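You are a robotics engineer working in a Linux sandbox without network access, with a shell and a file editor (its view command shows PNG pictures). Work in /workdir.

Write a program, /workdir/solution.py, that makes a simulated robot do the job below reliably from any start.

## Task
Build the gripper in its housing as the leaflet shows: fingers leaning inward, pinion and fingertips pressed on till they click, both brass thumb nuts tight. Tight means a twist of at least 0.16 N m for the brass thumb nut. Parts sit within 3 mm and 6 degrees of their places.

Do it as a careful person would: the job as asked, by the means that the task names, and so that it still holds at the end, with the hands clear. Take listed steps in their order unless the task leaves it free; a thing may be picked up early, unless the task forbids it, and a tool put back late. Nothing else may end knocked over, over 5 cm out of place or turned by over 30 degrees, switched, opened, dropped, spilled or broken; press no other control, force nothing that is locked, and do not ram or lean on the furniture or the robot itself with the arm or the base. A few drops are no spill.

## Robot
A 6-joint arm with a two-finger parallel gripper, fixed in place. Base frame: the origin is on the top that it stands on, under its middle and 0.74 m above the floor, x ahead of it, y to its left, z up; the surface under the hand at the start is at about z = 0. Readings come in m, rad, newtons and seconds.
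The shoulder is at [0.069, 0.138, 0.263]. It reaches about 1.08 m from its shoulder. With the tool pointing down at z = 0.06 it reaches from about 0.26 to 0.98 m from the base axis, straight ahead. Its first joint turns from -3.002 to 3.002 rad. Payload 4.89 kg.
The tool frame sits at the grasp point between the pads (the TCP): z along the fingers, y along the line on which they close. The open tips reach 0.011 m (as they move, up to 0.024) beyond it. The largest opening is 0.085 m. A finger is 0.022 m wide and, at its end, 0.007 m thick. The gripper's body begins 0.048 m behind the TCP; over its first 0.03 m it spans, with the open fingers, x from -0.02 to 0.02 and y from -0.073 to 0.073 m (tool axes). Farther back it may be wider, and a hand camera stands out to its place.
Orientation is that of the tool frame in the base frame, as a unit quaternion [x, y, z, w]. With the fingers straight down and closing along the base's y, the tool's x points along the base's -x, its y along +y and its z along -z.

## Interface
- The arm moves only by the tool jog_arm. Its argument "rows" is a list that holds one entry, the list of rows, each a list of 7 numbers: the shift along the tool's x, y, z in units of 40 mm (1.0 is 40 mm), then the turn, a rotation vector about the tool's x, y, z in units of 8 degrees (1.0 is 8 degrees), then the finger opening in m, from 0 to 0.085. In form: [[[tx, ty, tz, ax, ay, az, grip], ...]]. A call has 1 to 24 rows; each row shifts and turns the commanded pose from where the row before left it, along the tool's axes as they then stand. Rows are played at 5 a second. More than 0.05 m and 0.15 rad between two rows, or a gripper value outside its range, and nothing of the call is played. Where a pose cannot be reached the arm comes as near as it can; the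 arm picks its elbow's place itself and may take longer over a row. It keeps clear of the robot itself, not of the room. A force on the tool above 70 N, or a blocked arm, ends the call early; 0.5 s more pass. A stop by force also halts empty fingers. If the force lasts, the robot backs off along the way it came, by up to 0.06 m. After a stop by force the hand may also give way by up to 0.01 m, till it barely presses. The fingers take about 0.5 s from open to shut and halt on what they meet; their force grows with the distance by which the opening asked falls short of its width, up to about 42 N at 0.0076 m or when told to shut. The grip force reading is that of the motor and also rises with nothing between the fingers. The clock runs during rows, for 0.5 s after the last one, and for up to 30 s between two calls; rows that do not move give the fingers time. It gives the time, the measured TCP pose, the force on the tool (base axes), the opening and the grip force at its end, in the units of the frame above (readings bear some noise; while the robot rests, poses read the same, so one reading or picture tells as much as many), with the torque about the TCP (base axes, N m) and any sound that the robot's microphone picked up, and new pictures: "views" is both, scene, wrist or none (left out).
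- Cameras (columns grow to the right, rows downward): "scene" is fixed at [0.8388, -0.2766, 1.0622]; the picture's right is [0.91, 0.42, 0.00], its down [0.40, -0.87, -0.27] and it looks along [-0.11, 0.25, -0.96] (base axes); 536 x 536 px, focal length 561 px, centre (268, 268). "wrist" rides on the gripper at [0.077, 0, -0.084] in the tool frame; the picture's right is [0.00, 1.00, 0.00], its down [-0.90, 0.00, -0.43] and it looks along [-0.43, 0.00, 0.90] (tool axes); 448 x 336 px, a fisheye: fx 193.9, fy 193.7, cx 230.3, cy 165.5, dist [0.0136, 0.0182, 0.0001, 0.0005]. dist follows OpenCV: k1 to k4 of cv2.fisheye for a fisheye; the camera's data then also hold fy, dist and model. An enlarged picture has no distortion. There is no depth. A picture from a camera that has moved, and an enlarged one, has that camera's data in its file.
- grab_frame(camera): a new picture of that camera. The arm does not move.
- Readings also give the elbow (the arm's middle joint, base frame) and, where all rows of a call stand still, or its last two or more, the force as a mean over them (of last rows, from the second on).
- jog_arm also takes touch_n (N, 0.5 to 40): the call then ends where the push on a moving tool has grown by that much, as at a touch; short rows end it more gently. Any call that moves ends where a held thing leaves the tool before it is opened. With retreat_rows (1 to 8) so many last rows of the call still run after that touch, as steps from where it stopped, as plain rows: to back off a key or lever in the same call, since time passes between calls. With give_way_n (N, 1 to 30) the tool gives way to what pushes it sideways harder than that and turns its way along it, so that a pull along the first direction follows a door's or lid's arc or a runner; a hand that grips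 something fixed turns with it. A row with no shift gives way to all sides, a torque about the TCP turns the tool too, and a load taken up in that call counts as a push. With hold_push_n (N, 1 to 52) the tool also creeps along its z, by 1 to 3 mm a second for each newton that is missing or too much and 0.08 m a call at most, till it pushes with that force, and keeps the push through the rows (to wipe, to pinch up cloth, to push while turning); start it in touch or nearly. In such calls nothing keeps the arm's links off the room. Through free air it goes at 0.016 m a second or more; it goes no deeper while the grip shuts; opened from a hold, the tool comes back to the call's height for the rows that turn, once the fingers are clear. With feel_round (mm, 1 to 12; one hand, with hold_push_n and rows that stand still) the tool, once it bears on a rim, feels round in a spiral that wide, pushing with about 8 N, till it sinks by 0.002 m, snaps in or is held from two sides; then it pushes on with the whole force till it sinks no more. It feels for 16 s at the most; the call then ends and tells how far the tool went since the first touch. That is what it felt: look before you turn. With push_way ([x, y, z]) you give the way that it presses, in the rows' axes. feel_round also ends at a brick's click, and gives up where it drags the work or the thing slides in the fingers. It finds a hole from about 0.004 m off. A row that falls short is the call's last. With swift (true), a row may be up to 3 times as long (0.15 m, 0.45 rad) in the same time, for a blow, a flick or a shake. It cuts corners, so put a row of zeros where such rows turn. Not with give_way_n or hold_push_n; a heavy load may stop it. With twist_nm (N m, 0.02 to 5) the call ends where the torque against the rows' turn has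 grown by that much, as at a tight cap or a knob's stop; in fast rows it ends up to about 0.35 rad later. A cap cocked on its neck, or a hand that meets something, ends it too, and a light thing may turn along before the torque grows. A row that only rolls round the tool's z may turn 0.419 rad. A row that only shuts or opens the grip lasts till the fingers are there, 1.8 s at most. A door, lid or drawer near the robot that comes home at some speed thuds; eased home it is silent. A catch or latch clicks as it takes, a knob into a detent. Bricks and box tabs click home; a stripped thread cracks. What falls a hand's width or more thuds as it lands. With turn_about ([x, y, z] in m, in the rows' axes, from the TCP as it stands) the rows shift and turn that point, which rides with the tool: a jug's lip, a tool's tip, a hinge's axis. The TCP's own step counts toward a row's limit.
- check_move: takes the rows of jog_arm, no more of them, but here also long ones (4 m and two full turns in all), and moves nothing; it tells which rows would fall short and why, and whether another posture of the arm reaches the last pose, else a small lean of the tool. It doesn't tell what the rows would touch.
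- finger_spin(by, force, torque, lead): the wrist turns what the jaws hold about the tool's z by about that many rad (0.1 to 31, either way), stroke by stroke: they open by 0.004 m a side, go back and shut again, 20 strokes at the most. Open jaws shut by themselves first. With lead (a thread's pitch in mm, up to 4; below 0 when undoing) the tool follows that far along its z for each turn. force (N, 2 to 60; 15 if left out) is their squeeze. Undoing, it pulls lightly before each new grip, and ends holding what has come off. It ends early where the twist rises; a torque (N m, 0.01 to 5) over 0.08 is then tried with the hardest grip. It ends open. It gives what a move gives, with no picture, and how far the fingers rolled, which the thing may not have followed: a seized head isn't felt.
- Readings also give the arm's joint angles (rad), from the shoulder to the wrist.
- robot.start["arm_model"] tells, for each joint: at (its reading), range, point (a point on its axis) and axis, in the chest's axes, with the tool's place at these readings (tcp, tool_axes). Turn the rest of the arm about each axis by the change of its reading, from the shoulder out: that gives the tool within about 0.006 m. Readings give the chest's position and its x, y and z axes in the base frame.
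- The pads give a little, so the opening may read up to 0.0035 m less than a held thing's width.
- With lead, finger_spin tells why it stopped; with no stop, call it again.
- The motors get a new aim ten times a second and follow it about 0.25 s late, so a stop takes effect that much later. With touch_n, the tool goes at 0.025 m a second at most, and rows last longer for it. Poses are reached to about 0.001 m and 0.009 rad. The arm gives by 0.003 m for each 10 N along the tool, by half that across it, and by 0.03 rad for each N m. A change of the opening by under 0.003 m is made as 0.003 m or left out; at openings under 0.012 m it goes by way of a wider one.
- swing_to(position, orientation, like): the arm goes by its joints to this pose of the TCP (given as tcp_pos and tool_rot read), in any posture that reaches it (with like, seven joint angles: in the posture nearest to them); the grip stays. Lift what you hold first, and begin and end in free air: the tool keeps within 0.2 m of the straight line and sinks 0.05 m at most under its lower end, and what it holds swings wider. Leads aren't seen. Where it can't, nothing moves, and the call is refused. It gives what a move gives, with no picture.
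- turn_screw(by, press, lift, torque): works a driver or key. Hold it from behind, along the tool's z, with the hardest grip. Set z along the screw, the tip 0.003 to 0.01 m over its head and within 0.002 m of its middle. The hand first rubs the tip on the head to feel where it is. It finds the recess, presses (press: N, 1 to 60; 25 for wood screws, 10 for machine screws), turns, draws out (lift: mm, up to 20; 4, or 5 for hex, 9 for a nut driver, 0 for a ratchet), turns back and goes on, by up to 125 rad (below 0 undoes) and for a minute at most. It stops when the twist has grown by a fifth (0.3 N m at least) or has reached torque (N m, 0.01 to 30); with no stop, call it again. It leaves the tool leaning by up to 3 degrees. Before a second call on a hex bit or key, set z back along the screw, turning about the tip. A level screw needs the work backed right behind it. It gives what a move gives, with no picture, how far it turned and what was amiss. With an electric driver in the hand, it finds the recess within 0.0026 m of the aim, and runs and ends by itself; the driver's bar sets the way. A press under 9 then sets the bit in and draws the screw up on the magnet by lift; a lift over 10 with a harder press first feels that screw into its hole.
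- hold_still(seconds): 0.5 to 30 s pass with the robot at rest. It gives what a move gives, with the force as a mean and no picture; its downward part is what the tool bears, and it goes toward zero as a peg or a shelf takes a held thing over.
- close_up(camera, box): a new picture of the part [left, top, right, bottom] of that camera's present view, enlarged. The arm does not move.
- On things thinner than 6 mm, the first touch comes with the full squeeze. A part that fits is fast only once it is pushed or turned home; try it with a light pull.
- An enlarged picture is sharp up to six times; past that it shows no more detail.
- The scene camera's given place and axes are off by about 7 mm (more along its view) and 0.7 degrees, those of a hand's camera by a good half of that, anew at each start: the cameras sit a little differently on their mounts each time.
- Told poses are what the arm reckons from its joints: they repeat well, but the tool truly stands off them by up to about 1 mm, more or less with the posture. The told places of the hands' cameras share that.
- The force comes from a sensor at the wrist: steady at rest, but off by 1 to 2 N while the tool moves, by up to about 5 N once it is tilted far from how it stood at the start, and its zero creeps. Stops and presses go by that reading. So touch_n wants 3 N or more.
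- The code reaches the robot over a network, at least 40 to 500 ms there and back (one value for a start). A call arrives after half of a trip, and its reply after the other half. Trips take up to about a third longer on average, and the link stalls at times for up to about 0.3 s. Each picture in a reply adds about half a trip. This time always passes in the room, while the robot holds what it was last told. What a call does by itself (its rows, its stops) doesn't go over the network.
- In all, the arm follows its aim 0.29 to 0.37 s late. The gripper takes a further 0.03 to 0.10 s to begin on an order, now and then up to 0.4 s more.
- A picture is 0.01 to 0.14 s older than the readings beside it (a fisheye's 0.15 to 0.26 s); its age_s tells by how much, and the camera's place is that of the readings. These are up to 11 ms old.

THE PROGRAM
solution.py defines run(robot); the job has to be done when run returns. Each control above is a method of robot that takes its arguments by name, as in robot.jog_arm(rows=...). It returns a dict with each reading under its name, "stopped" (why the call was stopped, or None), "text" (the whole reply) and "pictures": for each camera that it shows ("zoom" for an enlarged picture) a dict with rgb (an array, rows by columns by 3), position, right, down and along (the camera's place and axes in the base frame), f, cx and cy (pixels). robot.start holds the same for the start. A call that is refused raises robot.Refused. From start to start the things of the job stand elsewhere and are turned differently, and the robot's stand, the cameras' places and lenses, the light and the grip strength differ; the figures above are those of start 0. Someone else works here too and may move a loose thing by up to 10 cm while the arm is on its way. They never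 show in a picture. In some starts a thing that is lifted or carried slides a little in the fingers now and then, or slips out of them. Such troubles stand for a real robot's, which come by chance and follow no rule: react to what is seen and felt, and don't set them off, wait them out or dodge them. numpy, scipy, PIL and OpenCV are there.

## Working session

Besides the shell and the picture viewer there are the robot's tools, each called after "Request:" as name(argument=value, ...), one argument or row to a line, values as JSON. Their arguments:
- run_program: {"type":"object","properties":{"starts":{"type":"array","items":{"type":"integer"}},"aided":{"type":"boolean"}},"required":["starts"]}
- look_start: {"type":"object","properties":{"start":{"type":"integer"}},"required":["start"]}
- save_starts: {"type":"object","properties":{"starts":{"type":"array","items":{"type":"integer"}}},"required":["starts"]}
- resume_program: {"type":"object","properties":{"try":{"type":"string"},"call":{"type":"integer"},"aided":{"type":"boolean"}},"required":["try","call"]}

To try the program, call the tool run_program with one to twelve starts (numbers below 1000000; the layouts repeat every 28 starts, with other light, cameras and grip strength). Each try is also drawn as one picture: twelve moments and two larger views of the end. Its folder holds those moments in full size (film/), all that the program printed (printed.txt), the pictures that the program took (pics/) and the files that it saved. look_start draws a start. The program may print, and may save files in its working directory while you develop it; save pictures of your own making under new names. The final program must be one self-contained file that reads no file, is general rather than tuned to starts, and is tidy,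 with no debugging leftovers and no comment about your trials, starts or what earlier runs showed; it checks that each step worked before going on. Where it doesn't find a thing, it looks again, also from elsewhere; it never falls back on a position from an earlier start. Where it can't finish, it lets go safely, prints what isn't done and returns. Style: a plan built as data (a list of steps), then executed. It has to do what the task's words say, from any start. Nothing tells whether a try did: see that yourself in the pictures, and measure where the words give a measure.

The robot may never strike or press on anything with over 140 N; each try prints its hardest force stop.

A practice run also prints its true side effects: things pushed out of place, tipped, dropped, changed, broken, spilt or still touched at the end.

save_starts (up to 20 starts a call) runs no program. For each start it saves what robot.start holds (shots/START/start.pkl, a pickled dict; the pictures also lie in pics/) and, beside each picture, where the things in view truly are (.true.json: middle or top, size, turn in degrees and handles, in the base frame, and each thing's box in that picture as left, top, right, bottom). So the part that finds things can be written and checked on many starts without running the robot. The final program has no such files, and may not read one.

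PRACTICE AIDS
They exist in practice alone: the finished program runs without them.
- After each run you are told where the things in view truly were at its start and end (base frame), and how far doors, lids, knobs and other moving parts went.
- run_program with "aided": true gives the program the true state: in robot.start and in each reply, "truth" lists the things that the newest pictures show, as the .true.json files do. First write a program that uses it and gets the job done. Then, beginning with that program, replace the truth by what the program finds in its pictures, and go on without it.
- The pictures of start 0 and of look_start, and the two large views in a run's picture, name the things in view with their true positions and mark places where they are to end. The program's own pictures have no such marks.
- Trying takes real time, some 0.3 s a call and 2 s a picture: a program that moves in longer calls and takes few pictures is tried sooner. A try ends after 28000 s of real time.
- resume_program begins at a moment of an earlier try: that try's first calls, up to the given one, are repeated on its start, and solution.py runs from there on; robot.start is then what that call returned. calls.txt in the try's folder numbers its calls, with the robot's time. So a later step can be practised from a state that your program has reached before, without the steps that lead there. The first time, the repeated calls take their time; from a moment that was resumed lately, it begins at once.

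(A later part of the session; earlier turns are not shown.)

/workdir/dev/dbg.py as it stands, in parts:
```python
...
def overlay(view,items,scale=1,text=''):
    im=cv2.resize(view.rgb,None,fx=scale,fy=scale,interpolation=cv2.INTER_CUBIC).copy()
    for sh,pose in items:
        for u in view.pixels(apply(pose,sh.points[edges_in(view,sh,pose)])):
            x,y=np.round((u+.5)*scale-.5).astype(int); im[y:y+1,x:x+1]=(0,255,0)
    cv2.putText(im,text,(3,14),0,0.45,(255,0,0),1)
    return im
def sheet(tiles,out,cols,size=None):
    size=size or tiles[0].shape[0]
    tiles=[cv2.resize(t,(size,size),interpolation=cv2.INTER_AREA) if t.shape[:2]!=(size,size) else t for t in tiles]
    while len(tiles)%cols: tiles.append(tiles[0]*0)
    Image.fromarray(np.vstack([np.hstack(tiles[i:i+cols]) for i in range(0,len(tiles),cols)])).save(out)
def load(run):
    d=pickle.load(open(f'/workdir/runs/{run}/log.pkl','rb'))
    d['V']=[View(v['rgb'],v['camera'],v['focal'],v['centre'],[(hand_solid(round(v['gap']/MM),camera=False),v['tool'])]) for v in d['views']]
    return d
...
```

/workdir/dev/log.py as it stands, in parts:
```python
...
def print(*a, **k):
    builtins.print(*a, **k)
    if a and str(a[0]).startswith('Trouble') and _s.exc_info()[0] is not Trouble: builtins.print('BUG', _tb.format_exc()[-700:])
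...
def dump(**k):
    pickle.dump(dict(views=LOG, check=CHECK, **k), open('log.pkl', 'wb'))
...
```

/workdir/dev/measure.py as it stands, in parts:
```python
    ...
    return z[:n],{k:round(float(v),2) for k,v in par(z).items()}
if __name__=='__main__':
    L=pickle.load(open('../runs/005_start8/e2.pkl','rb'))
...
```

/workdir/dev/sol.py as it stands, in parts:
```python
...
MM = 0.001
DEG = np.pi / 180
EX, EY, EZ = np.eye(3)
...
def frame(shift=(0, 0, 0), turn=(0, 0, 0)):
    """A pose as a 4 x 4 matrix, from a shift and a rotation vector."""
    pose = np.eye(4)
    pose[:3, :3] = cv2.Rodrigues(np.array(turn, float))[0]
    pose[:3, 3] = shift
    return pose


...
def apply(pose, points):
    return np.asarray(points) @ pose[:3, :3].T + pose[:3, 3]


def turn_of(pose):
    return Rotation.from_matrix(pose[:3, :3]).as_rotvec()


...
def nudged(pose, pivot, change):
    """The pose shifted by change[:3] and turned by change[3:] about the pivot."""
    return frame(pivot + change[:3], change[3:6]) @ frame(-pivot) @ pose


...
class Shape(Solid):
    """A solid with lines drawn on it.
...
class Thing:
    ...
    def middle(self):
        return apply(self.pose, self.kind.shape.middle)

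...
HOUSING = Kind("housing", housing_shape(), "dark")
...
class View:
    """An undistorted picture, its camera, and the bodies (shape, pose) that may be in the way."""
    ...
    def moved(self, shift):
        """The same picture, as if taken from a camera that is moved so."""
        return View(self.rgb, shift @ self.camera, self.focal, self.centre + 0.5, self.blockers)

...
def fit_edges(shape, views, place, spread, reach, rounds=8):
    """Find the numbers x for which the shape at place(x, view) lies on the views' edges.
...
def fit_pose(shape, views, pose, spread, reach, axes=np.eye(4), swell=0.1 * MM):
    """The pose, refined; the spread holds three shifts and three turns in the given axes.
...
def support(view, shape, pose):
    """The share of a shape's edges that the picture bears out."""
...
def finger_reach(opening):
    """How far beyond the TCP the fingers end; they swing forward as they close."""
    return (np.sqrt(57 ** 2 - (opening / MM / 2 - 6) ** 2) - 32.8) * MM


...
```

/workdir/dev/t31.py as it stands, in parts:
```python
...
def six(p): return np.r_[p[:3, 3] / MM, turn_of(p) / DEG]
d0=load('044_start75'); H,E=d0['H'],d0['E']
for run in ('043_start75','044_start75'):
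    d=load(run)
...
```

View /tmp/m.png

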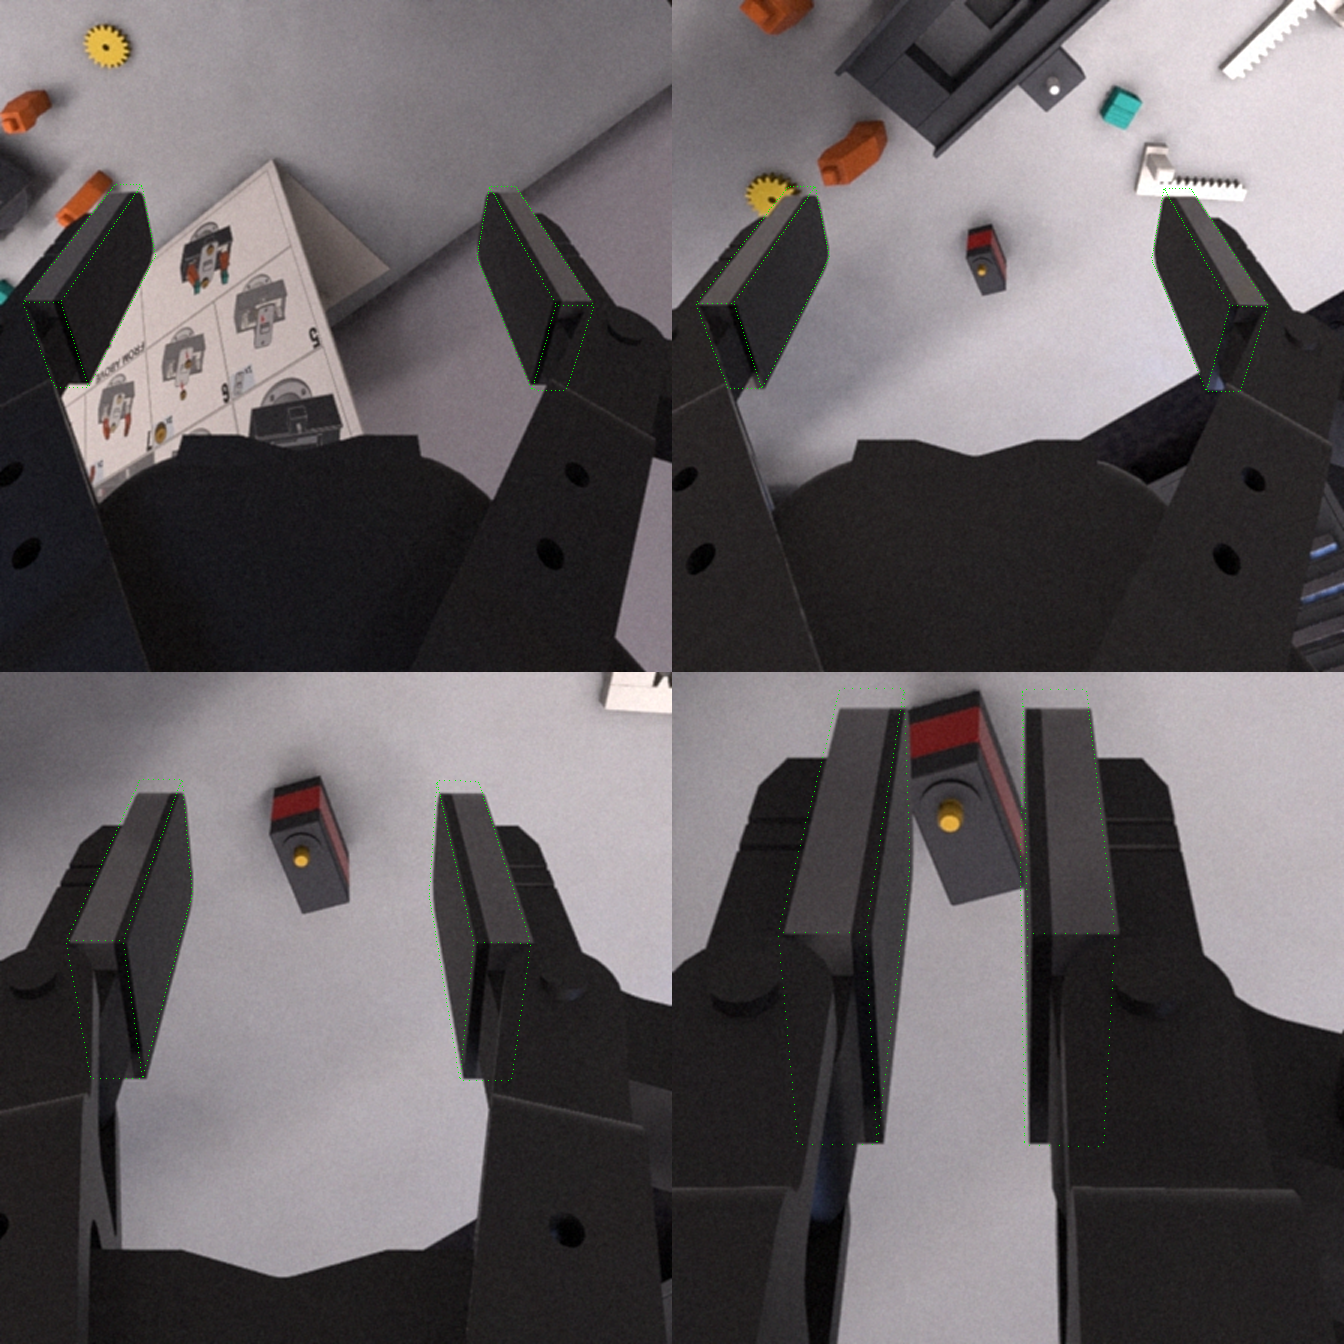

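Request:
run_program(
  starts=[72,76,66,57,60,68,70,71,74,61,62],
)

```text
start 72: the program ran to its end; ended at 49 s after 32 calls; force stops 0; side effects: none; picture: runs/045_start72/film.png
truly, at the start (base frame, m): servo middle [0.098, 0.594, 0.022], turned -9.0 degrees; toothed rack middle [0.18, 0.845, 0.016], turned 38.0 degrees; gripper finger middle [0.173, 0.686, 0.032], turned -20.0 degrees; toothed rack middle [0.09, 0.505, 0.016], turned -76.0 degrees; gripper finger middle [0.351, 0.697, 0.032], turned -132.0 degrees; cover plate middle [0.323, 0.821, 0.009], turned -53.0 degrees; pinion middle [0.111, 0.65, 0.005], turned 174.0 degrees; fingertip middle [0.222, 0.457, 0.008], turned 49.0 degrees; fingertip middle [0.239, 0.937, 0.008], turned 139.0 degrees; brass thumb nut middle [0.197, 0.398, 0.007], turned 136.0 degrees; brass thumb nut middle [0.324, 0.486, 0.007], turned -69.0 degrees; roller middle [0.19, 0.28, 0.008], turned -90.0 degrees; roller middle [0.235, 0.257, 0.008], turned -90.0 degrees; roller middle [0.19, 0.235, 0.008], turned -90.0 degrees; roller middle [0.235, 0.212, 0.008], turned -90.0 degrees; lobed disc middle [0.33, 0.2, 0.01], turned -78.0 degrees
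truly, at the end (base frame, m): servo middle [0.098, 0.594, 0.022], turned -9.0 degrees; toothed rack middle [0.18, 0.845, 0.016], turned 38.0 degrees; gripper finger middle [0.173, 0.686, 0.032], turned -20.0 degrees; toothed rack middle [0.09, 0.505, 0.016], turned -76.0 degrees; gripper finger middle [0.351, 0.697, 0.032], turned -132.0 degrees; cover plate middle [0.323, 0.821, 0.009], turned -53.0 degrees; pinion middle [0.111, 0.65, 0.005], turned 174.0 degrees; fingertip middle [0.222, 0.457, 0.008], turned 49.0 degrees; fingertip middle [0.239, 0.937, 0.008], turned 139.0 degrees; brass thumb nut middle [0.197, 0.398, 0.007], turned 136.0 degrees; brass thumb nut middle [0.324, 0.486, 0.007], turned -69.0 degrees; leaflet middle [0.555, 0.59, 0.133], turned -88.0 degrees; roller middle [0.19, 0.28, 0.008], turned -90.0 degrees; roller middle [0.235, 0.257, 0.008], turned -90.0 degrees; roller middle [0.19, 0.235, 0.008], turned -90.0 degrees; roller middle [0.235, 0.212, 0.008], turned -90.0 degrees
housing [278.99 639.67  -0.41  -0.01   0.01 -89.78] mount [ 0.23  1.52  2.64  0.01  0.31 -0.39]

start 76: the program ran to its end; ended at 59 s after 29 calls; force stops 0; side effects: none; picture: runs/045_start76/film.png
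truly, at the start (base frame, m): servo middle [0.723, -0.178, 0.022], turned -95.0 degrees; toothed rack middle [0.497, -0.463, 0.016], turned 167.0 degrees; gripper finger middle [0.599, -0.422, 0.032], turned -62.0 degrees; toothed rack middle [0.78, -0.46, 0.016], turned 81.0 degrees; gripper finger middle [0.5, -0.23, 0.032], turned -70.0 degrees; cover plate middle [0.94, -0.534, 0.009], turned 177.0 degrees; pinion middle [0.489, -0.1, 0.005], turned 170.0 degrees; fingertip middle [0.947, -0.368, 0.008], turned -57.0 degrees; fingertip middle [0.605, -0.219, 0.008], turned -122.0 degrees; brass thumb nut middle [0.835, -0.355, 0.007], turned 19.0 degrees; brass thumb nut middle [0.749, -0.65, 0.007], turned -98.0 degrees
truly, at the end (base frame, m): servo middle [0.723, -0.178, 0.022], turned -95.0 degrees; toothed rack middle [0.497, -0.463, 0.016], turned 167.0 degrees; gripper finger middle [0.599, -0.422, 0.032], turned -62.0 degrees; toothed rack middle [0.78, -0.46, 0.016], turned 81.0 degrees; gripper finger middle [0.5, -0.23, 0.032], turned -70.0 degrees; cover plate middle [0.94, -0.534, 0.009], turned 177.0 degrees; pinion middle [0.489, -0.1, 0.005], turned 170.0 degrees; fingertip middle [0.947, -0.368, 0.008], turned -57.0 degrees; fingertip middle [0.605, -0.219, 0.008], turned -122.0 degrees; brass thumb nut middle [0.835, -0.355, 0.007], turned 19.0 degrees; brass thumb nut middle [0.749, -0.65, 0.007], turned -98.0 degrees; leaflet middle [0.895, -0.125, 0.133], turned -46.0 degrees
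housing [ 735.91 -338.76    0.1     0.01   -0.    -44.65] mount [ 3.23  0.04 -1.88  0.57  0.26 -0.23]

start 66: the program ran to its end; ended at 46 s after 31 calls; force stops 0; side effects: none; picture: runs/045_start66/film.png
truly, at the start (base frame, m): servo middle [0.573, -0.216, 0.022], turned 100.0 degrees; toothed rack middle [0.707, -0.465, 0.016], turned -150.0 degrees; gripper finger middle [0.533, -0.357, 0.032], turned -75.0 degrees; toothed rack middle [0.788, -0.575, 0.016], turned 139.0 degrees; gripper finger middle [0.438, -0.186, 0.032], turned -101.0 degrees; cover plate middle [0.727, -0.264, 0.009], turned -163.0 degrees; pinion middle [0.456, -0.304, 0.005], turned 21.0 degrees; fingertip middle [0.611, -0.129, 0.008], turned 173.0 degrees; fingertip middle [0.475, -0.439, 0.008], turned -6.0 degrees; brass thumb nut middle [0.612, -0.538, 0.007], turned 3.0 degrees; brass thumb nut middle [0.734, -0.641, 0.007], turned -2.0 degrees; leaflet middle [0.837, -0.129, 0.133], turned -43.0 degrees
truly, at the end (base frame, m): servo middle [0.573, -0.216, 0.022], turned 100.0 degrees; toothed rack middle [0.707, -0.465, 0.016], turned -150.0 degrees; gripper finger middle [0.533, -0.357, 0.032], turned -75.0 degrees; toothed rack middle [0.788, -0.575, 0.016], turned 139.0 degrees; gripper finger middle [0.438, -0.186, 0.032], turned -101.0 degrees; cover plate middle [0.727, -0.264, 0.009], turned -163.0 degrees; pinion middle [0.456, -0.304, 0.005], turned 21.0 degrees; fingertip middle [0.611, -0.129, 0.008], turned 173.0 degrees; fingertip middle [0.475, -0.439, 0.008], turned -6.0 degrees; brass thumb nut middle [0.612, -0.538, 0.007], turned 3.0 degrees; brass thumb nut middle [0.734, -0.641, 0.007], turned -2.0 degrees;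 leaflet middle [0.837, -0.129, 0.133], turned -43.0 degrees
housing [ 665.46 -338.1    -0.8     0.01    0.01  -44.45] mount [-2.21  3.76  3.55  0.32 -0.09 -0.93]

start 57: the program ran to its end; ended at 49 s after 31 calls; force stops 0; side effects: none; picture: runs/045_start57/film.png
truly, at the start (base frame, m): servo middle [0.371, -0.384, 0.022], turned 50.0 degrees; toothed rack middle [0.672, -0.476, 0.016], turned 135.0 degrees; gripper finger middle [0.532, -0.058, 0.032], turned -44.0 degrees; toothed rack middle [0.573, -0.469, 0.016], turned 142.0 degrees; gripper finger middle [0.321, -0.352, 0.032], turned 171.0 degrees; cover plate middle [0.845, -0.411, 0.009], turned 163.0 degrees; pinion middle [0.648, -0.236, 0.005], turned -75.0 degrees; fingertip middle [0.512, -0.27, 0.008], turned 43.0 degrees; fingertip middle [0.758, -0.267, 0.008], turned 86.0 degrees; brass thumb nut middle [0.599, -0.56, 0.007], turned -76.0 degrees; brass thumb nut middle [0.927, -0.467, 0.007], turned -101.0 degrees; leaflet middle [0.913, -0.202, 0.133], turned -50.0 degrees
truly, at the end (base frame, m): servo middle [0.371, -0.384, 0.022], turned 50.0 degrees; toothed rack middle [0.672, -0.476, 0.016], turned 135.0 degrees; gripper finger middle [0.532, -0.058, 0.032], turned -44.0 degrees; toothed rack middle [0.573, -0.469, 0.016], turned 142.0 degrees; gripper finger middle [0.321, -0.352, 0.032], turned 171.0 degrees; cover plate middle [0.845, -0.411, 0.009], turned 163.0 degrees; pinion middle [0.648, -0.236, 0.005], turned -75.0 degrees; fingertip middle [0.512, -0.27, 0.008], turned 43.0 degrees; fingertip middle [0.758, -0.267, 0.008], turned 86.0 degrees; brass thumb nut middle [0.599, -0.56, 0.007], turned -76.0 degrees; brass thumb nut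 middle [0.927, -0.467, 0.007], turned -101.0 degrees; leaflet middle [0.913, -0.202, 0.133], turned -50.0 degrees
housing [ 664.9  -340.08   -0.08   -0.      0.01  -45.76] mount [ 5.2  -1.72 -5.5  -0.16 -0.01  0.45]

start 60: the program ran to its end; ended at 54 s after 31 calls; force stops 0; side effects: none; picture: runs/045_start60/film.png
truly, at the start (base frame, m): servo middle [0.427, -0.251, 0.022], turned -180.0 degrees; toothed rack middle [0.747, -0.596, 0.016], turned -81.0 degrees; gripper finger middle [0.549, -0.492, 0.032], turned -16.0 degrees; toothed rack middle [0.599, -0.583, 0.016], turned -174.0 degrees; gripper finger middle [0.612, -0.286, 0.032], turned 108.0 degrees; cover plate middle [0.772, -0.455, 0.009], turned -37.0 degrees; pinion middle [0.419, -0.399, 0.005], turned 1.0 degrees; fingertip middle [0.754, -0.329, 0.008], turned 144.0 degrees; fingertip middle [0.645, -0.235, 0.008], turned -43.0 degrees; brass thumb nut middle [0.533, -0.427, 0.007], turned -80.0 degrees; brass thumb nut middle [0.726, -0.701, 0.007], turned -108.0 degrees
truly, at the end (base frame, m): servo middle [0.427, -0.251, 0.022], turned -180.0 degrees; toothed rack middle [0.747, -0.596, 0.016], turned -81.0 degrees; gripper finger middle [0.549, -0.492, 0.032], turned -16.0 degrees; toothed rack middle [0.599, -0.583, 0.016], turned -174.0 degrees; gripper finger middle [0.612, -0.286, 0.032], turned 108.0 degrees; cover plate middle [0.772, -0.455, 0.009], turned -37.0 degrees; pinion middle [0.419, -0.399, 0.005], turned 1.0 degrees; fingertip middle [0.754, -0.329, 0.008], turned 144.0 degrees; fingertip middle [0.645, -0.235, 0.008], turned -43.0 degrees; brass thumb nut middle [0.533, -0.427, 0.007], turned -80.0 degrees; brass thumb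 nut middle [0.726, -0.701, 0.007], turned -108.0 degrees; leaflet middle [0.893, -0.266, 0.133], turned -43.0 degrees
housing [ 665.16 -410.72    0.28    0.     -0.    -44.46] mount [ 1.31 -4.43 -3.94 -0.35  0.15  0.17]

start 68: the program ran to its end; ended at 58 s after 32 calls; force stops 0; side effects: none; picture: runs/045_start68/film.png
truly, at the start (base frame, m): servo middle [0.611, 0.096, 0.022], turned -4.0 degrees; toothed rack middle [0.849, -0.021, 0.016], turned -29.0 degrees; gripper finger middle [0.532, -0.265, 0.032], turned -70.0 degrees; toothed rack middle [0.691, -0.259, 0.016], turned -168.0 degrees; gripper finger middle [0.564, -0.031, 0.032], turned 11.0 degrees; cover plate middle [0.874, -0.287, 0.009], turned -23.0 degrees; pinion middle [0.525, -0.17, 0.005], turned -84.0 degrees; fingertip middle [0.452, -0.154, 0.008], turned -37.0 degrees; fingertip middle [0.593, -0.16, 0.008], turned 13.0 degrees; brass thumb nut middle [0.952, -0.326, 0.007], turned 86.0 degrees; brass thumb nut middle [0.885, -0.102, 0.007], turned -11.0 degrees
truly, at the end (base frame, m): servo middle [0.611, 0.096, 0.022], turned -4.0 degrees; toothed rack middle [0.849, -0.021, 0.016], turned -29.0 degrees; gripper finger middle [0.532, -0.265, 0.032], turned -70.0 degrees; toothed rack middle [0.691, -0.259, 0.016], turned -168.0 degrees; gripper finger middle [0.564, -0.031, 0.032], turned 11.0 degrees; cover plate middle [0.874, -0.287, 0.009], turned -23.0 degrees; pinion middle [0.525, -0.17, 0.005], turned -84.0 degrees; fingertip middle [0.452, -0.154, 0.008], turned -37.0 degrees; fingertip middle [0.593, -0.16, 0.008], turned 13.0 degrees; brass thumb nut middle [0.952, -0.326, 0.007], turned 86.0 degrees; brass thumb nut middle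 [0.885, -0.102, 0.007], turned -11.0 degrees; leaflet middle [0.877, 0.14, 0.133], turned 2.0 degrees
housing [ 760.36 -120.57    1.09   -0.     -0.      0.34] mount [-1.05 -1.22  3.53 -0.07  0.3  -0.19]

start 70: the program ran to its end; ended at 59 s after 31 calls; force stops 0; side effects: none; picture: runs/045_start70/film.png
truly, at the start (base frame, m): servo middle [0.453, -0.167, 0.022], turned 167.0 degrees; toothed rack middle [0.542, -0.454, 0.016], turned -9.0 degrees; gripper finger middle [0.603, -0.244, 0.032], turned 55.0 degrees; toothed rack middle [0.751, -0.241, 0.016], turned -37.0 degrees; gripper finger middle [0.577, -0.387, 0.032], turned -75.0 degrees; cover plate middle [0.88, -0.387, 0.009], turned 81.0 degrees; pinion middle [0.55, -0.168, 0.005], turned 142.0 degrees; fingertip middle [0.59, -0.133, 0.008], turned -49.0 degrees; fingertip middle [0.506, -0.351, 0.008], turned 14.0 degrees; brass thumb nut middle [0.777, -0.635, 0.007], turned -76.0 degrees; brass thumb nut middle [0.779, -0.448, 0.007], turned -104.0 degrees
truly, at the end (base frame, m): servo middle [0.453, -0.167, 0.022], turned 167.0 degrees; toothed rack middle [0.542, -0.454, 0.016], turned -9.0 degrees; gripper finger middle [0.603, -0.244, 0.032], turned 55.0 degrees; toothed rack middle [0.751, -0.241, 0.016], turned -37.0 degrees; gripper finger middle [0.577, -0.387, 0.032], turned -75.0 degrees; cover plate middle [0.88, -0.387, 0.009], turned 81.0 degrees; pinion middle [0.55, -0.168, 0.005], turned 142.0 degrees; fingertip middle [0.59, -0.133, 0.008], turned -49.0 degrees; fingertip middle [0.506, -0.351, 0.008], turned 14.0 degrees; brass thumb nut middle [0.777, -0.635, 0.007], turned -76.0 degrees; brass thumb nut middle [0.779, -0.448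, 0.007], turned -104.0 degrees; leaflet middle [0.892, -0.156, 0.133], turned -46.0 degrees
housing [ 664.48 -339.38   -0.77    0.01    0.02  -44.28] mount [ 1.76 -0.99  9.51  0.16  0.29 -0.52]

start 71: the program ran to its end; ended at 44 s after 31 calls; force stops 0; side effects: none; picture: runs/045_start71/film.png
truly, at the start (base frame, m): servo middle [0.407, -0.304, 0.022], turned 47.0 degrees; toothed rack middle [0.491, -0.629, 0.016], turned 144.0 degrees; gripper finger middle [0.392, -0.385, 0.032], turned -146.0 degrees; toothed rack middle [0.592, -0.513, 0.016], turned -168.0 degrees; gripper finger middle [0.483, -0.536, 0.032], turned 143.0 degrees; cover plate middle [0.91, -0.504, 0.009], turned -126.0 degrees; pinion middle [0.545, -0.317, 0.005], turned 76.0 degrees; fingertip middle [0.474, -0.389, 0.008], turned -33.0 degrees; fingertip middle [0.708, -0.335, 0.008], turned -102.0 degrees; brass thumb nut middle [0.786, -0.467, 0.007], turned 59.0 degrees; brass thumb nut middle [0.777, -0.6, 0.007], turned -68.0 degrees; leaflet middle [0.799, -0.185, 0.133], turned -49.0 degrees
truly, at the end (base frame, m): servo middle [0.407, -0.304, 0.022], turned 47.0 degrees; toothed rack middle [0.491, -0.629, 0.016], turned 144.0 degrees; gripper finger middle [0.392, -0.385, 0.032], turned -146.0 degrees; toothed rack middle [0.592, -0.513, 0.016], turned -168.0 degrees; gripper finger middle [0.483, -0.536, 0.032], turned 143.0 degrees; cover plate middle [0.91, -0.504, 0.009], turned -126.0 degrees; pinion middle [0.545, -0.317, 0.005], turned 76.0 degrees; fingertip middle [0.474, -0.389, 0.008], turned -33.0 degrees; fingertip middle [0.708, -0.335, 0.008], turned -102.0 degrees; brass thumb nut middle [0.786, -0.467, 0.007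], turned 59.0 degrees; brass thumb nut middle [0.777, -0.6, 0.007], turned -68.0 degrees; leaflet middle [0.799, -0.185, 0.133], turned -49.0 degrees
housing [ 664.72 -410.38    1.08   -0.     -0.    -44.59] mount [ 2.26  3.93 -9.45 -0.14  0.15 -0.08]

start 74: the program ran to its end; ended at 47 s after 30 calls; force stops 0; side effects: none; picture: runs/045_start74/film.png
truly, at the start (base frame, m): servo middle [0.707, -0.436, 0.022], turned -98.0 degrees; toothed rack middle [0.616, -0.507, 0.016], turned 92.0 degrees; gripper finger middle [0.677, -0.174, 0.032], turned -75.0 degrees; toothed rack middle [0.788, -0.487, 0.016], turned 141.0 degrees; gripper finger middle [0.618, -0.241, 0.032], turned 24.0 degrees; cover plate middle [1.011, -0.418, 0.009], turned 19.0 degrees; pinion middle [0.469, -0.153, 0.005], turned -73.0 degrees; fingertip middle [0.809, -0.218, 0.008], turned -83.0 degrees; fingertip middle [0.523, -0.249, 0.008], turned 13.0 degrees; brass thumb nut middle [0.924, -0.548, 0.007], turned -143.0 degrees; brass thumb nut middle [0.624, -0.609, 0.007], turned -4.0 degrees
truly, at the end (base frame, m): servo middle [0.707, -0.436, 0.022], turned -98.0 degrees; toothed rack middle [0.616, -0.507, 0.016], turned 92.0 degrees; gripper finger middle [0.677, -0.174, 0.032], turned -75.0 degrees; toothed rack middle [0.788, -0.487, 0.016], turned 141.0 degrees; gripper finger middle [0.618, -0.241, 0.032], turned 24.0 degrees; cover plate middle [1.011, -0.418, 0.009], turned 19.0 degrees; pinion middle [0.469, -0.153, 0.005], turned -73.0 degrees; fingertip middle [0.809, -0.218, 0.008], turned -83.0 degrees; fingertip middle [0.523, -0.249, 0.008], turned 13.0 degrees; brass thumb nut middle [0.924, -0.548, 0.007], turned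 -143.0 degrees; brass thumb nut middle [0.624, -0.609, 0.007], turned -4.0 degrees; leaflet middle [0.889, -0.113, 0.133], turned -46.0 degrees
housing [ 736.56 -340.61   -0.     -0.     -0.01  -44.57] mount [ 0.86 -0.84 -0.78 -0.16  0.12 -0.73]

start 61: the program ran to its end; ended at 59 s after 32 calls; force stops 0; side effects: none; picture: runs/045_start61/film.png
truly, at the start (base frame, m): servo middle [0.726, 0.007, 0.022], turned -98.0 degrees; toothed rack middle [0.736, -0.107, 0.016], turned 168.0 degrees; gripper finger middle [0.466, 0.166, 0.032], turned -18.0 degrees; toothed rack middle [0.938, -0.009, 0.016], turned -161.0 degrees; gripper finger middle [0.563, -0.118, 0.032], turned 144.0 degrees; cover plate middle [0.857, 0.121, 0.009], turned -144.0 degrees; pinion middle [0.536, 0.135, 0.005], turned -50.0 degrees; fingertip middle [0.666, 0.035, 0.008], turned -74.0 degrees; fingertip middle [0.609, 0.156, 0.008], turned -54.0 degrees; brass thumb nut middle [1.04, 0.077, 0.007], turned -98.0 degrees; brass thumb nut middle [1.083, 0.158, 0.007], turned 104.0 degrees
truly, at the end (base frame, m): servo middle [0.726, 0.007, 0.022], turned -98.0 degrees; toothed rack middle [0.736, -0.107, 0.016], turned 168.0 degrees; gripper finger middle [0.466, 0.166, 0.032], turned -18.0 degrees; toothed rack middle [0.938, -0.009, 0.016], turned -161.0 degrees; gripper finger middle [0.563, -0.118, 0.032], turned 144.0 degrees; cover plate middle [0.857, 0.121, 0.009], turned -144.0 degrees; pinion middle [0.536, 0.135, 0.005], turned -50.0 degrees; fingertip middle [0.666, 0.035, 0.008], turned -74.0 degrees; fingertip middle [0.609, 0.156, 0.008], turned -54.0 degrees; brass thumb nut middle [1.04, 0.077, 0.007], turned -98.0 degrees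; brass thumb nut middle [1.083, 0.158, 0.007], turned 104.0 degrees; leaflet middle [0.793, 0.356, 0.133], turned -16.0 degrees
housing [710.57 129.56   0.02   0.01   0.01  -0.18] mount [ 0.72  4.45 -8.61  0.02  0.15 -0.13]

start 62: the program ran to its end; ended at 49 s after 32 calls; force stops 0; side effects: none; picture: runs/045_start62/film.png
truly, at the start (base frame, m): servo middle [0.092, -0.712, 0.022], turned 158.0 degrees; toothed rack middle [0.152, -0.843, 0.016], turned 160.0 degrees; gripper finger middle [0.307, -0.553, 0.032], turned -179.0 degrees; toothed rack middle [0.287, -0.872, 0.016], turned -30.0 degrees; gripper finger middle [0.146, -0.776, 0.032], turned 76.0 degrees; cover plate middle [0.082, -0.598, 0.009], turned -29.0 degrees; pinion middle [0.328, -0.422, 0.005], turned -13.0 degrees; fingertip middle [0.296, -0.49, 0.008], turned 91.0 degrees; fingertip middle [0.194, -0.597, 0.008], turned -16.0 degrees; brass thumb nut middle [0.171, -0.97, 0.007], turned 34.0 degrees; brass thumb nut middle [0.35, -0.803, 0.007], turned -123.0 degrees
truly, at the end (base frame, m): servo middle [0.092, -0.712, 0.022], turned 158.0 degrees; toothed rack middle [0.152, -0.843, 0.016], turned 160.0 degrees; gripper finger middle [0.307, -0.553, 0.032], turned -179.0 degrees; toothed rack middle [0.287, -0.872, 0.016], turned -30.0 degrees; gripper finger middle [0.146, -0.776, 0.032], turned 76.0 degrees; cover plate middle [0.082, -0.598, 0.009], turned -29.0 degrees; pinion middle [0.328, -0.422, 0.005], turned -13.0 degrees; fingertip middle [0.296, -0.49, 0.008], turned 91.0 degrees; fingertip middle [0.194, -0.597, 0.008], turned -16.0 degrees; brass thumb nut middle [0.171, -0.97, 0.007], turned 34.0 degrees; brass thumb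 nut middle [0.35, -0.803, 0.007], turned -123.0 degrees; leaflet middle [0.496, -0.778, 0.133], turned -94.0 degrees
housing [ 230.16 -711.34    0.57    0.01   -0.01  -90.44] mount [-2.08 -0.32 -1.77 -0.16 -0.41  0.15]
```

```bash
cd /workdir/dev && cat > t32.py <<'EOF'
from dbg import *
import glob
def six(p): return np.r_[p[:3, 3] / MM, turn_of(p) / DEG]
def pads(g,w=11,th=6.5,L=37.5,r=4,sil=1.3,dz=0,dg=0):
    end=finger_reach(g*MM)/MM+dz; g=g+dg
    corner=[(w-r+r*np.cos(a),end-r+r*np.sin(a)) for a in np.linspace(0,np.pi/2,5)]+[(w,end-L)]
    pieces=[[(i*x,s*(g/2+y),z) for x,z in corner for i in (1,-1) for y in (0,th)] for s in (1,-1)]
    lines=[((w,s*(g/2+sil),end-L),(w,s*(g/2+sil),end-r),EX) for s in (1,-1)]
    return Shape(pieces,lines,spacing=0.5)
def fit_h(V,housing,noise=0.3):
    pivot=apply(housing,HOUSING.shape.middle)
    def place(x,view):
        i=12+3*V.index(view)
        return view.camera@inv(frame(x[6:9],x[9:12]))@inv(view.camera)@frame(x[i:i+3])@nudged(housing,pivot,x[:6])
    spread=(5*MM,5*MM,0.3*MM,0.03*DEG,0.03*DEG,2*DEG,*[4*MM]*3,*[0.5*DEG]*3,*[noise*MM]*3*len(V))
    x=fit_edges(HOUSING.shape,V,place,spread,8*MM,14)
    return nudged(housing,pivot,x[:6]),frame(x[6:9],x[9:12])
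if __name__=='__main__':
    R={}
    for run in ['043_start75','044_start75']+[os.path.basename(p) for os in [__import__('os').path and __import__('os')] for p in sorted(glob.glob('/workdir/runs/045*'))] if 0 else ['043_start75','044_start75']+[p.split('/')[-1] for p in sorted(glob.glob('/workdir/runs/045*'))]:
        d=load(run); V=[v for v,m in zip(d['V'],d['views']) if m['tag'].startswith('calibrate')]
        X=[v for v,m in zip(d['V'],d['views']) if m['step']=='extra']
        t=time.time(); H,E=fit_h(V,d['H']); t=time.time()-t
        H2,E2=fit_h(V+X,d['H'])
        ye=lambda H:(turn_of(H)[2]/DEG+22.5)%45-22.5
        print(run,'old %.2f'%ye(d['H']),six(d['E']),'| new %.2f z %.2f'%(ye(H),H[2,3]/MM),six(E),'| extra %.2f z %.2f'%(ye(H2),H2[2,3]/MM),six(E2),'%.1fs'%t)
        R[run]=(H,E,H2,E2)
    pickle.dump(R,open('/tmp/cal.pkl','wb'))
EOF
timeout 560 python t32.py
```

```text
043_start75 old 1.17 [ 3.81  4.8   1.28  0.18  0.35 -1.18] | new 0.61 z -0.41 [ 3.64  4.24  1.14  0.04  0.23 -0.66] | extra 0.61 z -0.41 [ 3.64  4.24  1.14  0.04  0.23 -0.66] 1.9s
044_start75 old 0.19 [ 4.23  4.71  0.99  0.17  0.   -0.29] | new 0.39 z -0.15 [ 3.74  4.11  0.86  0.02  0.15 -0.45] | extra 0.11 z -0.13 [ 3.45  3.83  0.57 -0.06  0.14 -0.17] 1.9s
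045_start57 old -0.76 [ 5.2  -1.72 -5.5  -0.16 -0.01  0.45] | new -0.03 z -0.07 [ 4.29 -0.5  -5.23  0.12  0.35 -0.17] | extra -0.02 z -0.08 [ 4.2  -0.83 -5.38  0.04  0.38 -0.18] 1.4s
045_start60 old 0.54 [ 1.31 -4.43 -3.94 -0.35  0.15  0.17] | new 0.37 z 0.28 [ 1.35 -4.31 -3.92 -0.33  0.1   0.33] | extra 0.06 z 0.29 [ 1.47 -4.44 -4.03 -0.36 -0.    0.62] 1.5s
045_start61 old -0.18 [ 0.72  4.45 -8.61  0.02  0.15 -0.13] | new 0.01 z -0.02 [ 0.6   4.43 -8.55  0.02  0.22 -0.3 ] | extra 0.04 z -0.01 [ 0.64  4.13 -8.73 -0.05  0.23 -0.33] 1.5s
045_start62 old -0.44 [-2.08 -0.32 -1.77 -0.16 -0.41  0.15] | new -0.01 z 0.60 [-2.45 -0.17 -1.7  -0.13 -0.22 -0.24] | extra 0.00 z 0.59 [-2.39 -0.8  -2.   -0.29 -0.23 -0.27] 1.4s
045_start66 old 0.55 [-2.21  3.76  3.55  0.32 -0.09 -0.93] | new 0.29 z -0.84 [-1.97  3.67  3.6   0.31 -0.21 -0.69] | extra 0.05 z -0.83 [-2.05  3.42  3.45  0.25 -0.25 -0.46] 1.7s
045_start68 old 0.34 [-1.05 -1.22  3.53 -0.07  0.3  -0.19] | new 0.02 z 1.16 [-0.9  -1.11  3.5  -0.05  0.18  0.11] | extra -0.00 z 1.15 [-1.05 -1.32  3.43 -0.11  0.22  0.15] 1.6s
045_start70 old 0.72 [ 1.76 -0.99  9.51  0.16  0.29 -0.52] | new 0.61 z -0.80 [ 2.26 -0.99  9.56  0.16  0.15 -0.43] | extra 0.22 z -0.75 [ 1.93 -1.34  9.26  0.09  0.11 -0.05] 1.8s
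045_start71 old 0.41 [ 2.26  3.93 -9.45 -0.14  0.15 -0.08] | new 0.31 z 1.09 [ 1.98  4.53 -9.26 -0.01  0.18  0.02] | extra 0.03 z 1.08 [ 2.09  3.97 -9.48 -0.14  0.09  0.28] 1.5s
045_start72 old 0.22 [ 0.23  1.52  2.64  0.01  0.31 -0.39] | new -0.19 z -0.37 [ 0.86  1.81  2.72  0.08  0.06 -0.05] | extra 0.08 z -0.37 [ 0.55  1.8   2.6   0.08  0.19 -0.28] 1.7s
045_start74 old 0.43 [ 0.86 -0.84 -0.78 -0.16  0.12 -0.73] | new -0.07 z -0.02 [ 1.08 -1.07 -0.82 -0.21 -0.06 -0.26] | extra -0.11 z 0.02 [ 1.32 -1.55 -1.16 -0.32 -0.11 -0.25] 1.5s
045_start76 old 0.35 [ 3.23  0.04 -1.88  0.57  0.26 -0.23] | new 0.38 z 0.10 [ 3.18 -0.25 -1.9   0.5   0.28 -0.25] | extra 0.09 z 0.11 [ 3.3  -0.85 -2.15  0.36  0.18  0.01] 1.2s
```

```bash
cd /workdir/dev && cat > t33.py <<'EOF'
from t32 import *
R=pickle.load(open('/tmp/cal.pkl','rb'))
A={}; T=[]
for run,(H,E,H2,E2) in R.items():
    if run.startswith('043'): continue
    d=load(run); P=[m for m in d['views'] if m['step']=='pads']
    mount=inv(P[-1]['tool'])@P[-1]['camera']
    for k,m in enumerate(P):
        v=View(m['rgb'],mount@E2,m['focal'],m['centre']); sh=pads(m['gap']/MM)
        p=fit_pose(sh,[v],np.eye(4),(MM,MM,MM,DEG,DEG,DEG),1.5*MM,swell=1e-7)
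        A.setdefault(k,[]).append(np.r_[six(p@frame(sh.middle*(0,0,1)))-(0,0,sh.middle[2]/MM,0,0,0),support(v,sh,p)])
        if run.endswith('66') and k in(1,2): T.append(overlay(v,[(sh,p)],scale=2))
for k,a in A.items():
    a=np.array(a); print(k); print(a); print('mean',a.mean(0),'sd',a.std(0))
sheet(T,'/tmp/m.png',2)
EOF
timeout 560 python t33.py
```

```text
0
[[ 0.44 -0.12 -0.   -0.03  0.07 -0.13  0.71]
 [ 0.78  0.08 -0.41  0.08  0.02  0.04  0.68]
 [ 0.57  0.16 -0.41 -0.02 -0.   -0.09  0.77]
 [ 0.5   0.2  -0.48 -0.08 -0.06 -0.16  0.72]
 [ 0.54  0.06 -0.06  0.03 -0.05  0.03  0.78]
 [ 0.5  -0.21  0.11 -0.04  0.03  0.01  0.7 ]
 [ 0.3  -0.08 -0.2  -0.02 -0.04 -0.06  0.77]
 [ 0.54 -0.12 -0.13 -0.08 -0.1  -0.25  0.82]
 [ 0.4  -0.   -0.76 -0.11 -0.05 -0.11  0.7 ]
 [ 0.04 -0.08 -0.16 -0.01  0.05  0.01  0.8 ]
 [ 0.83  0.07 -0.23  0.04 -0.04  0.05  0.7 ]
 [ 0.56 -0.18 -0.38 -0.06 -0.01 -0.07  0.78]]
mean [ 0.5  -0.02 -0.26 -0.02 -0.02 -0.06  0.74] sd [0.2  0.13 0.23 0.05 0.05 0.09 0.05]
1
[[ 0.38 -0.14  0.01 -0.13 -0.   -0.2   0.67]
 [ 0.76  0.1  -0.43  0.01 -0.06  0.02  0.67]
 [ 0.54  0.2  -0.4  -0.03 -0.02 -0.07  0.74]
 [ 0.44  0.23 -0.42 -0.01 -0.06 -0.08  0.73]
 [ 0.51  0.1  -0.1  -0.01 -0.03 -0.02  0.74]
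 [ 0.44 -0.26  0.17 -0.09  0.05  0.01  0.75]
 [ 0.15  0.01 -0.05  0.04  0.    0.06  0.79]
 [ 0.47 -0.14 -0.03 -0.17  0.   -0.32  0.82]
 [ 0.38  0.1  -0.83  0.03 -0.09 -0.    0.67]
 [ 0.   -0.12 -0.1  -0.02  0.01 -0.04  0.76]
 [ 0.79  0.1  -0.16 -0.06 -0.   -0.04  0.73]
 [ 0.38 -0.17 -0.15 -0.05 -0.04 -0.06  0.72]]
mean [ 0.44  0.   -0.21 -0.04 -0.02 -0.06  0.73] sd [0.21 0.15 0.26 0.06 0.04 0.1  0.04]
2
[[ 0.57 -0.15 -0.21 -0.09  0.11 -0.2   0.82]
 [ 1.22  0.09 -0.93  0.04  0.08  0.08  0.78]
 [ 0.46  0.16 -0.26  0.01  0.08 -0.06  0.82]
 [ 0.77  0.17 -0.71  0.02  0.14 -0.09  0.82]
 [ 0.42  0.06  0.04  0.03  0.02  0.01  0.81]
 [-0.06 -0.27  0.77 -0.03  0.03  0.04  0.83]
 [ 0.18 -0.05 -0.07  0.    0.08  0.01  0.8 ]
 [ 0.7  -0.1  -0.28 -0.08  0.07 -0.21  0.84]
 [ 0.41  0.03 -0.74  0.01  0.15 -0.08  0.82]
 [ 0.19 -0.13 -0.31 -0.02  0.14  0.01  0.82]
 [ 0.77  0.09 -0.17  0.01  0.04  0.03  0.82]
 [ 0.39 -0.18 -0.2  -0.06  0.04 -0.07  0.83]]
mean [ 0.5  -0.02 -0.25 -0.01  0.08 -0.05  0.82] sd [0.32 0.14 0.42 0.04 0.04 0.09 0.01]
3
[[ 0.12 -0.18 -0.11 -0.04 -0.75 -0.18  0.82]
 [ 0.14  0.06 -0.08  0.11 -0.73  0.04  0.79]
 [-0.39  0.12  0.49  0.03 -0.34 -0.02  0.85]
 [ 1.25  0.19 -2.15  0.02 -1.29 -0.08  0.84]
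 [ 0.26  0.04 -0.18  0.05 -0.77  0.01  0.82]
 [ 0.51 -0.3  -0.42 -0.04 -0.98  0.05  0.84]
 [ 1.22 -0.05 -1.96 -0.04 -1.42 -0.01  0.84]
 [ 1.25 -0.07 -1.54 -0.04 -1.28 -0.21  0.84]
 [ 0.26 -0.   -1.1   0.06 -0.83 -0.06  0.85]
 [-0.26 -0.15 -0.18 -0.02 -0.64  0.    0.85]
 [ 1.52  0.12 -1.71  0.03 -1.34  0.03  0.85]
 [ 0.27 -0.21 -0.45 -0.03 -0.78 -0.06  0.85]]
mean [ 0.51 -0.04 -0.78  0.01 -0.93 -0.04  0.84] sd [0.61 0.14 0.83 0.05 0.32 0.08 0.02]
```

View /tmp/m.png

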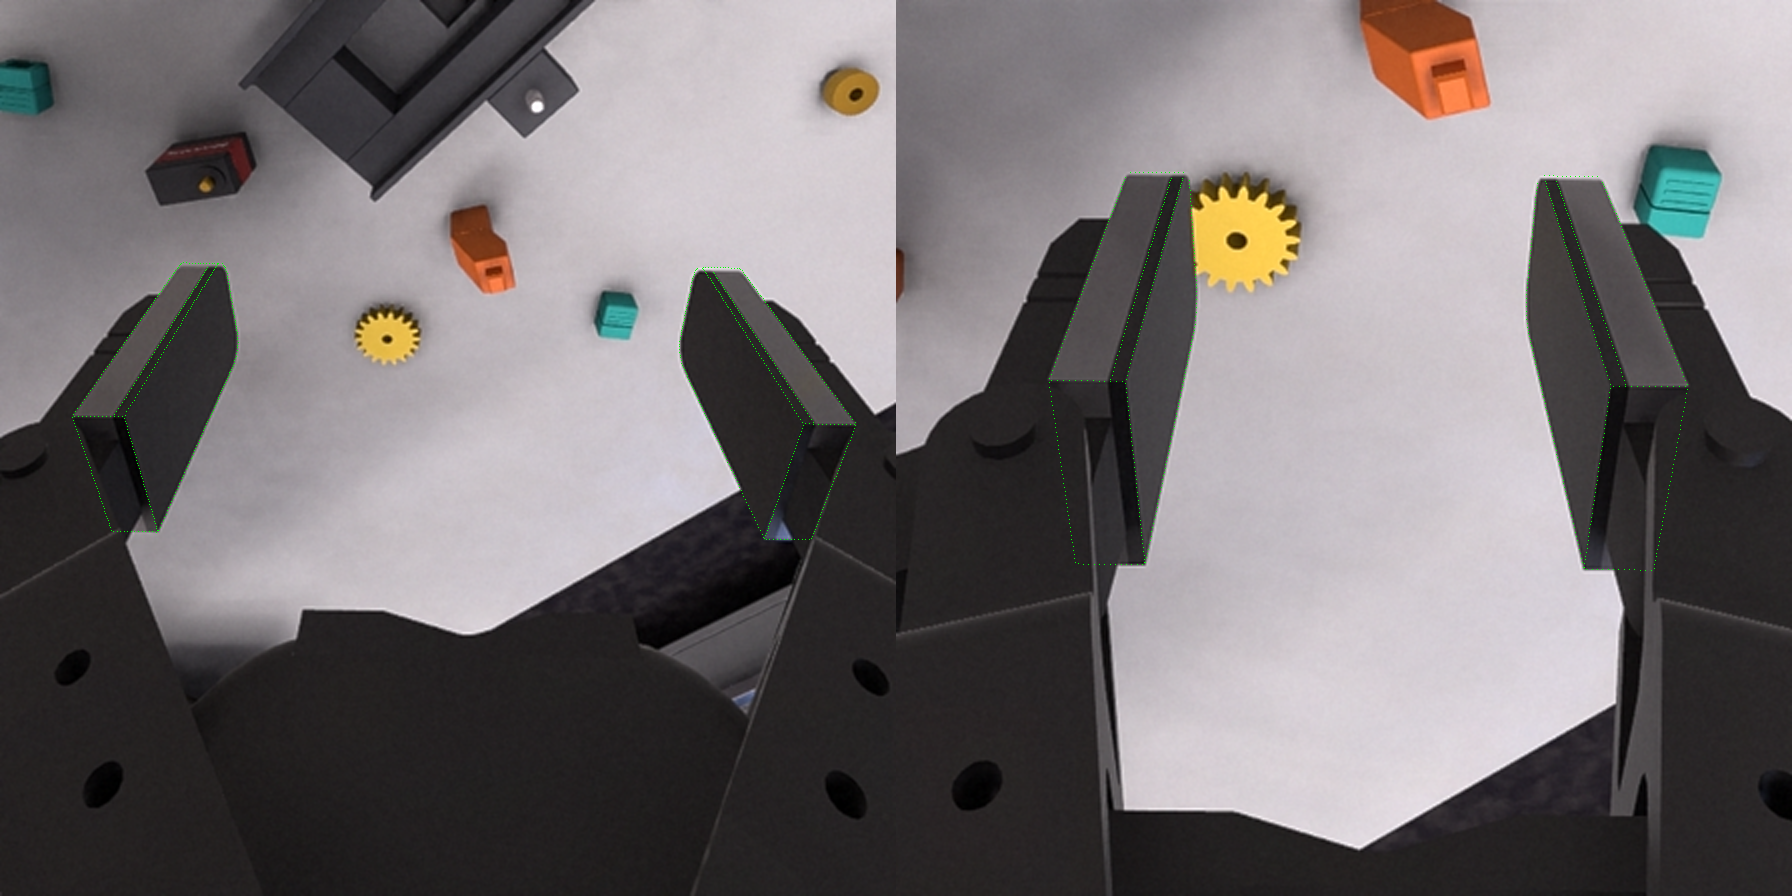

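```bash
cd /workdir/dev && cat > t34.py <<'EOF'
from t32 import *
R=pickle.load(open('/tmp/cal.pkl','rb'))
print(finger_reach(0.085))
def pads2(g,end):
    outline=[(7+4*np.cos(a),end-4+4*np.sin(a)) for a in np.linspace(0,np.pi/2,5)]+[(11,end-37.6)]
    pieces=[[(i*x,s*(g+y),z) for x,z in outline for i in (1,-1) for y in (0,6.5)] for s in (1,-1)]
    lines=[((11,s*(g+1.3),end-37.6),(11,s*(g+1.3),end-4),EX) for s in (1,-1)]
    return Shape(pieces,lines,spacing=0.5)
D={run:load(run) for run in R}
for g,end in ((42.55,11.0),(42.75,11.0),(42.75,11.2),(42.8,11.3)):
  sh=pads2(g,end); A=[]
  for run,(H,E,H2,E2) in R.items():
    d=D[run if not run.startswith('043') else '044_start75']; P=[m for m in d['views'] if m['step']=='pads'][:2]
    mount=inv(P[-1]['tool'])@P[-1]['camera']; E0=D[run]['E']
    V=[View(m['rgb'],mount@E0,m['focal'],m['centre']) for m in P]
    p=fit_pose(sh,V,np.eye(4),(2*MM,2*MM,2*MM,DEG,DEG,DEG),2.5*MM,swell=1e-7)
    E3=inv(mount)@inv(p)@mount@E0
    if run.startswith('043'): E2=R['044_start75'][3]
    q=mount@E2@inv(mount@E3)
    W=[v.moved(v.camera@E3@inv(v.camera)) for v,m in zip(D[run]['V'],D[run]['views']) if m['tag'].startswith('calibrate')]
    H3=fit_pose(HOUSING.shape,W,D[run]['H'],(2*MM,2*MM,MM,.03*DEG,.03*DEG,DEG),2*MM,swell=1e-7)
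    A.append(np.r_[six(q),support(V[0],sh,p),support(V[1],sh,p),(turn_of(H3)[2]/DEG+22.5)%45-22.5,(H3-H2)[:3,3]/MM,np.mean([support(v,HOUSING.shape,H3) for v in W])])
  A=np.array(A); print(g,end,'mean',A.mean(0),'\n   sd',A.std(0))
print(A)
EOF
timeout 560 python t34.py
```

```text
0.010980703511935488
42.55 11.0 mean [ 0.48 -0.08 -0.29 -0.04 -0.01 -0.07  0.74  0.72 -0.01 -0.04  0.09  0.57  0.63] 
   sd [0.15 0.21 0.27 0.04 0.05 0.09 0.05 0.05 0.07 0.09 0.14 0.35 0.12]
42.75 11.0 mean [ 0.16 -0.08 -0.01 -0.03 -0.05 -0.07  0.75  0.73  0.    0.01  0.03  0.02  0.75] 
   sd [0.15 0.21 0.26 0.04 0.04 0.09 0.05 0.05 0.05 0.08 0.07 0.35 0.09]
42.75 11.2 mean [ 0.16 -0.08 -0.21 -0.03 -0.05 -0.07  0.75  0.73  0.    0.02  0.03 -0.13  0.75] 
   sd [0.15 0.21 0.26 0.04 0.04 0.09 0.05 0.05 0.05 0.1  0.07 0.35 0.09]
42.8 11.3 mean [ 0.08 -0.08 -0.24 -0.03 -0.06 -0.07  0.75  0.73 -0.    0.05  0.   -0.33  0.72] 
   sd [0.15 0.21 0.25 0.04 0.04 0.09 0.05 0.05 0.06 0.12 0.05 0.38 0.08]
[[ 0.25 -0.36 -0.05 -0.07 -0.01 -0.16  0.72  0.67  0.05  0.09 -0.01  0.17  0.67]
 [ 0.25 -0.37 -0.05 -0.08 -0.01 -0.18  0.72  0.68 -0.04  0.11 -0.02  0.3   0.67]
 [ 0.09 -0.22 -0.28  0.01 -0.02 -0.03  0.68  0.67 -0.07 -0.17  0.05 -0.38  0.58]
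 [-0.05  0.03 -0.26 -0.01 -0.05 -0.05  0.78  0.73  0.02  0.1  -0.07 -0.58  0.76]
 [-0.12  0.08 -0.3  -0.02 -0.1  -0.11  0.73  0.73 -0.07  0.32 -0.06 -1.13  0.67]
 [ 0.04 -0.05 -0.1   0.   -0.06 -0.04  0.79  0.74 -0.04  0.    0.01 -0.16  0.8 ]
 [-0.22 -0.12  0.31 -0.07  0.02  0.05  0.71  0.75  0.11 -0.05 -0.05 -0.    0.8 ]
 [ 0.08 -0.08 -0.24  0.03 -0.09  0.06  0.8   0.81  0.06 -0.03  0.   -0.32  0.78]
 [ 0.1  -0.28 -0.24 -0.11 -0.1  -0.28  0.83  0.83 -0.05  0.1  -0.01 -0.56  0.71]
 [ 0.17  0.32 -0.82 -0.02 -0.09 -0.07  0.69  0.67 -0.03  0.12  0.08 -0.81  0.58]
 [-0.04 -0.3  -0.19  0.   -0.02 -0.02  0.79  0.76  0.05 -0.13  0.07 -0.26  0.69]
 [ 0.22  0.24 -0.29  0.02 -0.08  0.    0.71  0.72 -0.08  0.11  0.05 -0.06  0.75]
 [ 0.28  0.02 -0.55 -0.04 -0.12 -0.04  0.78  0.71  0.07  0.09 -0.01 -0.5   0.82]]
```

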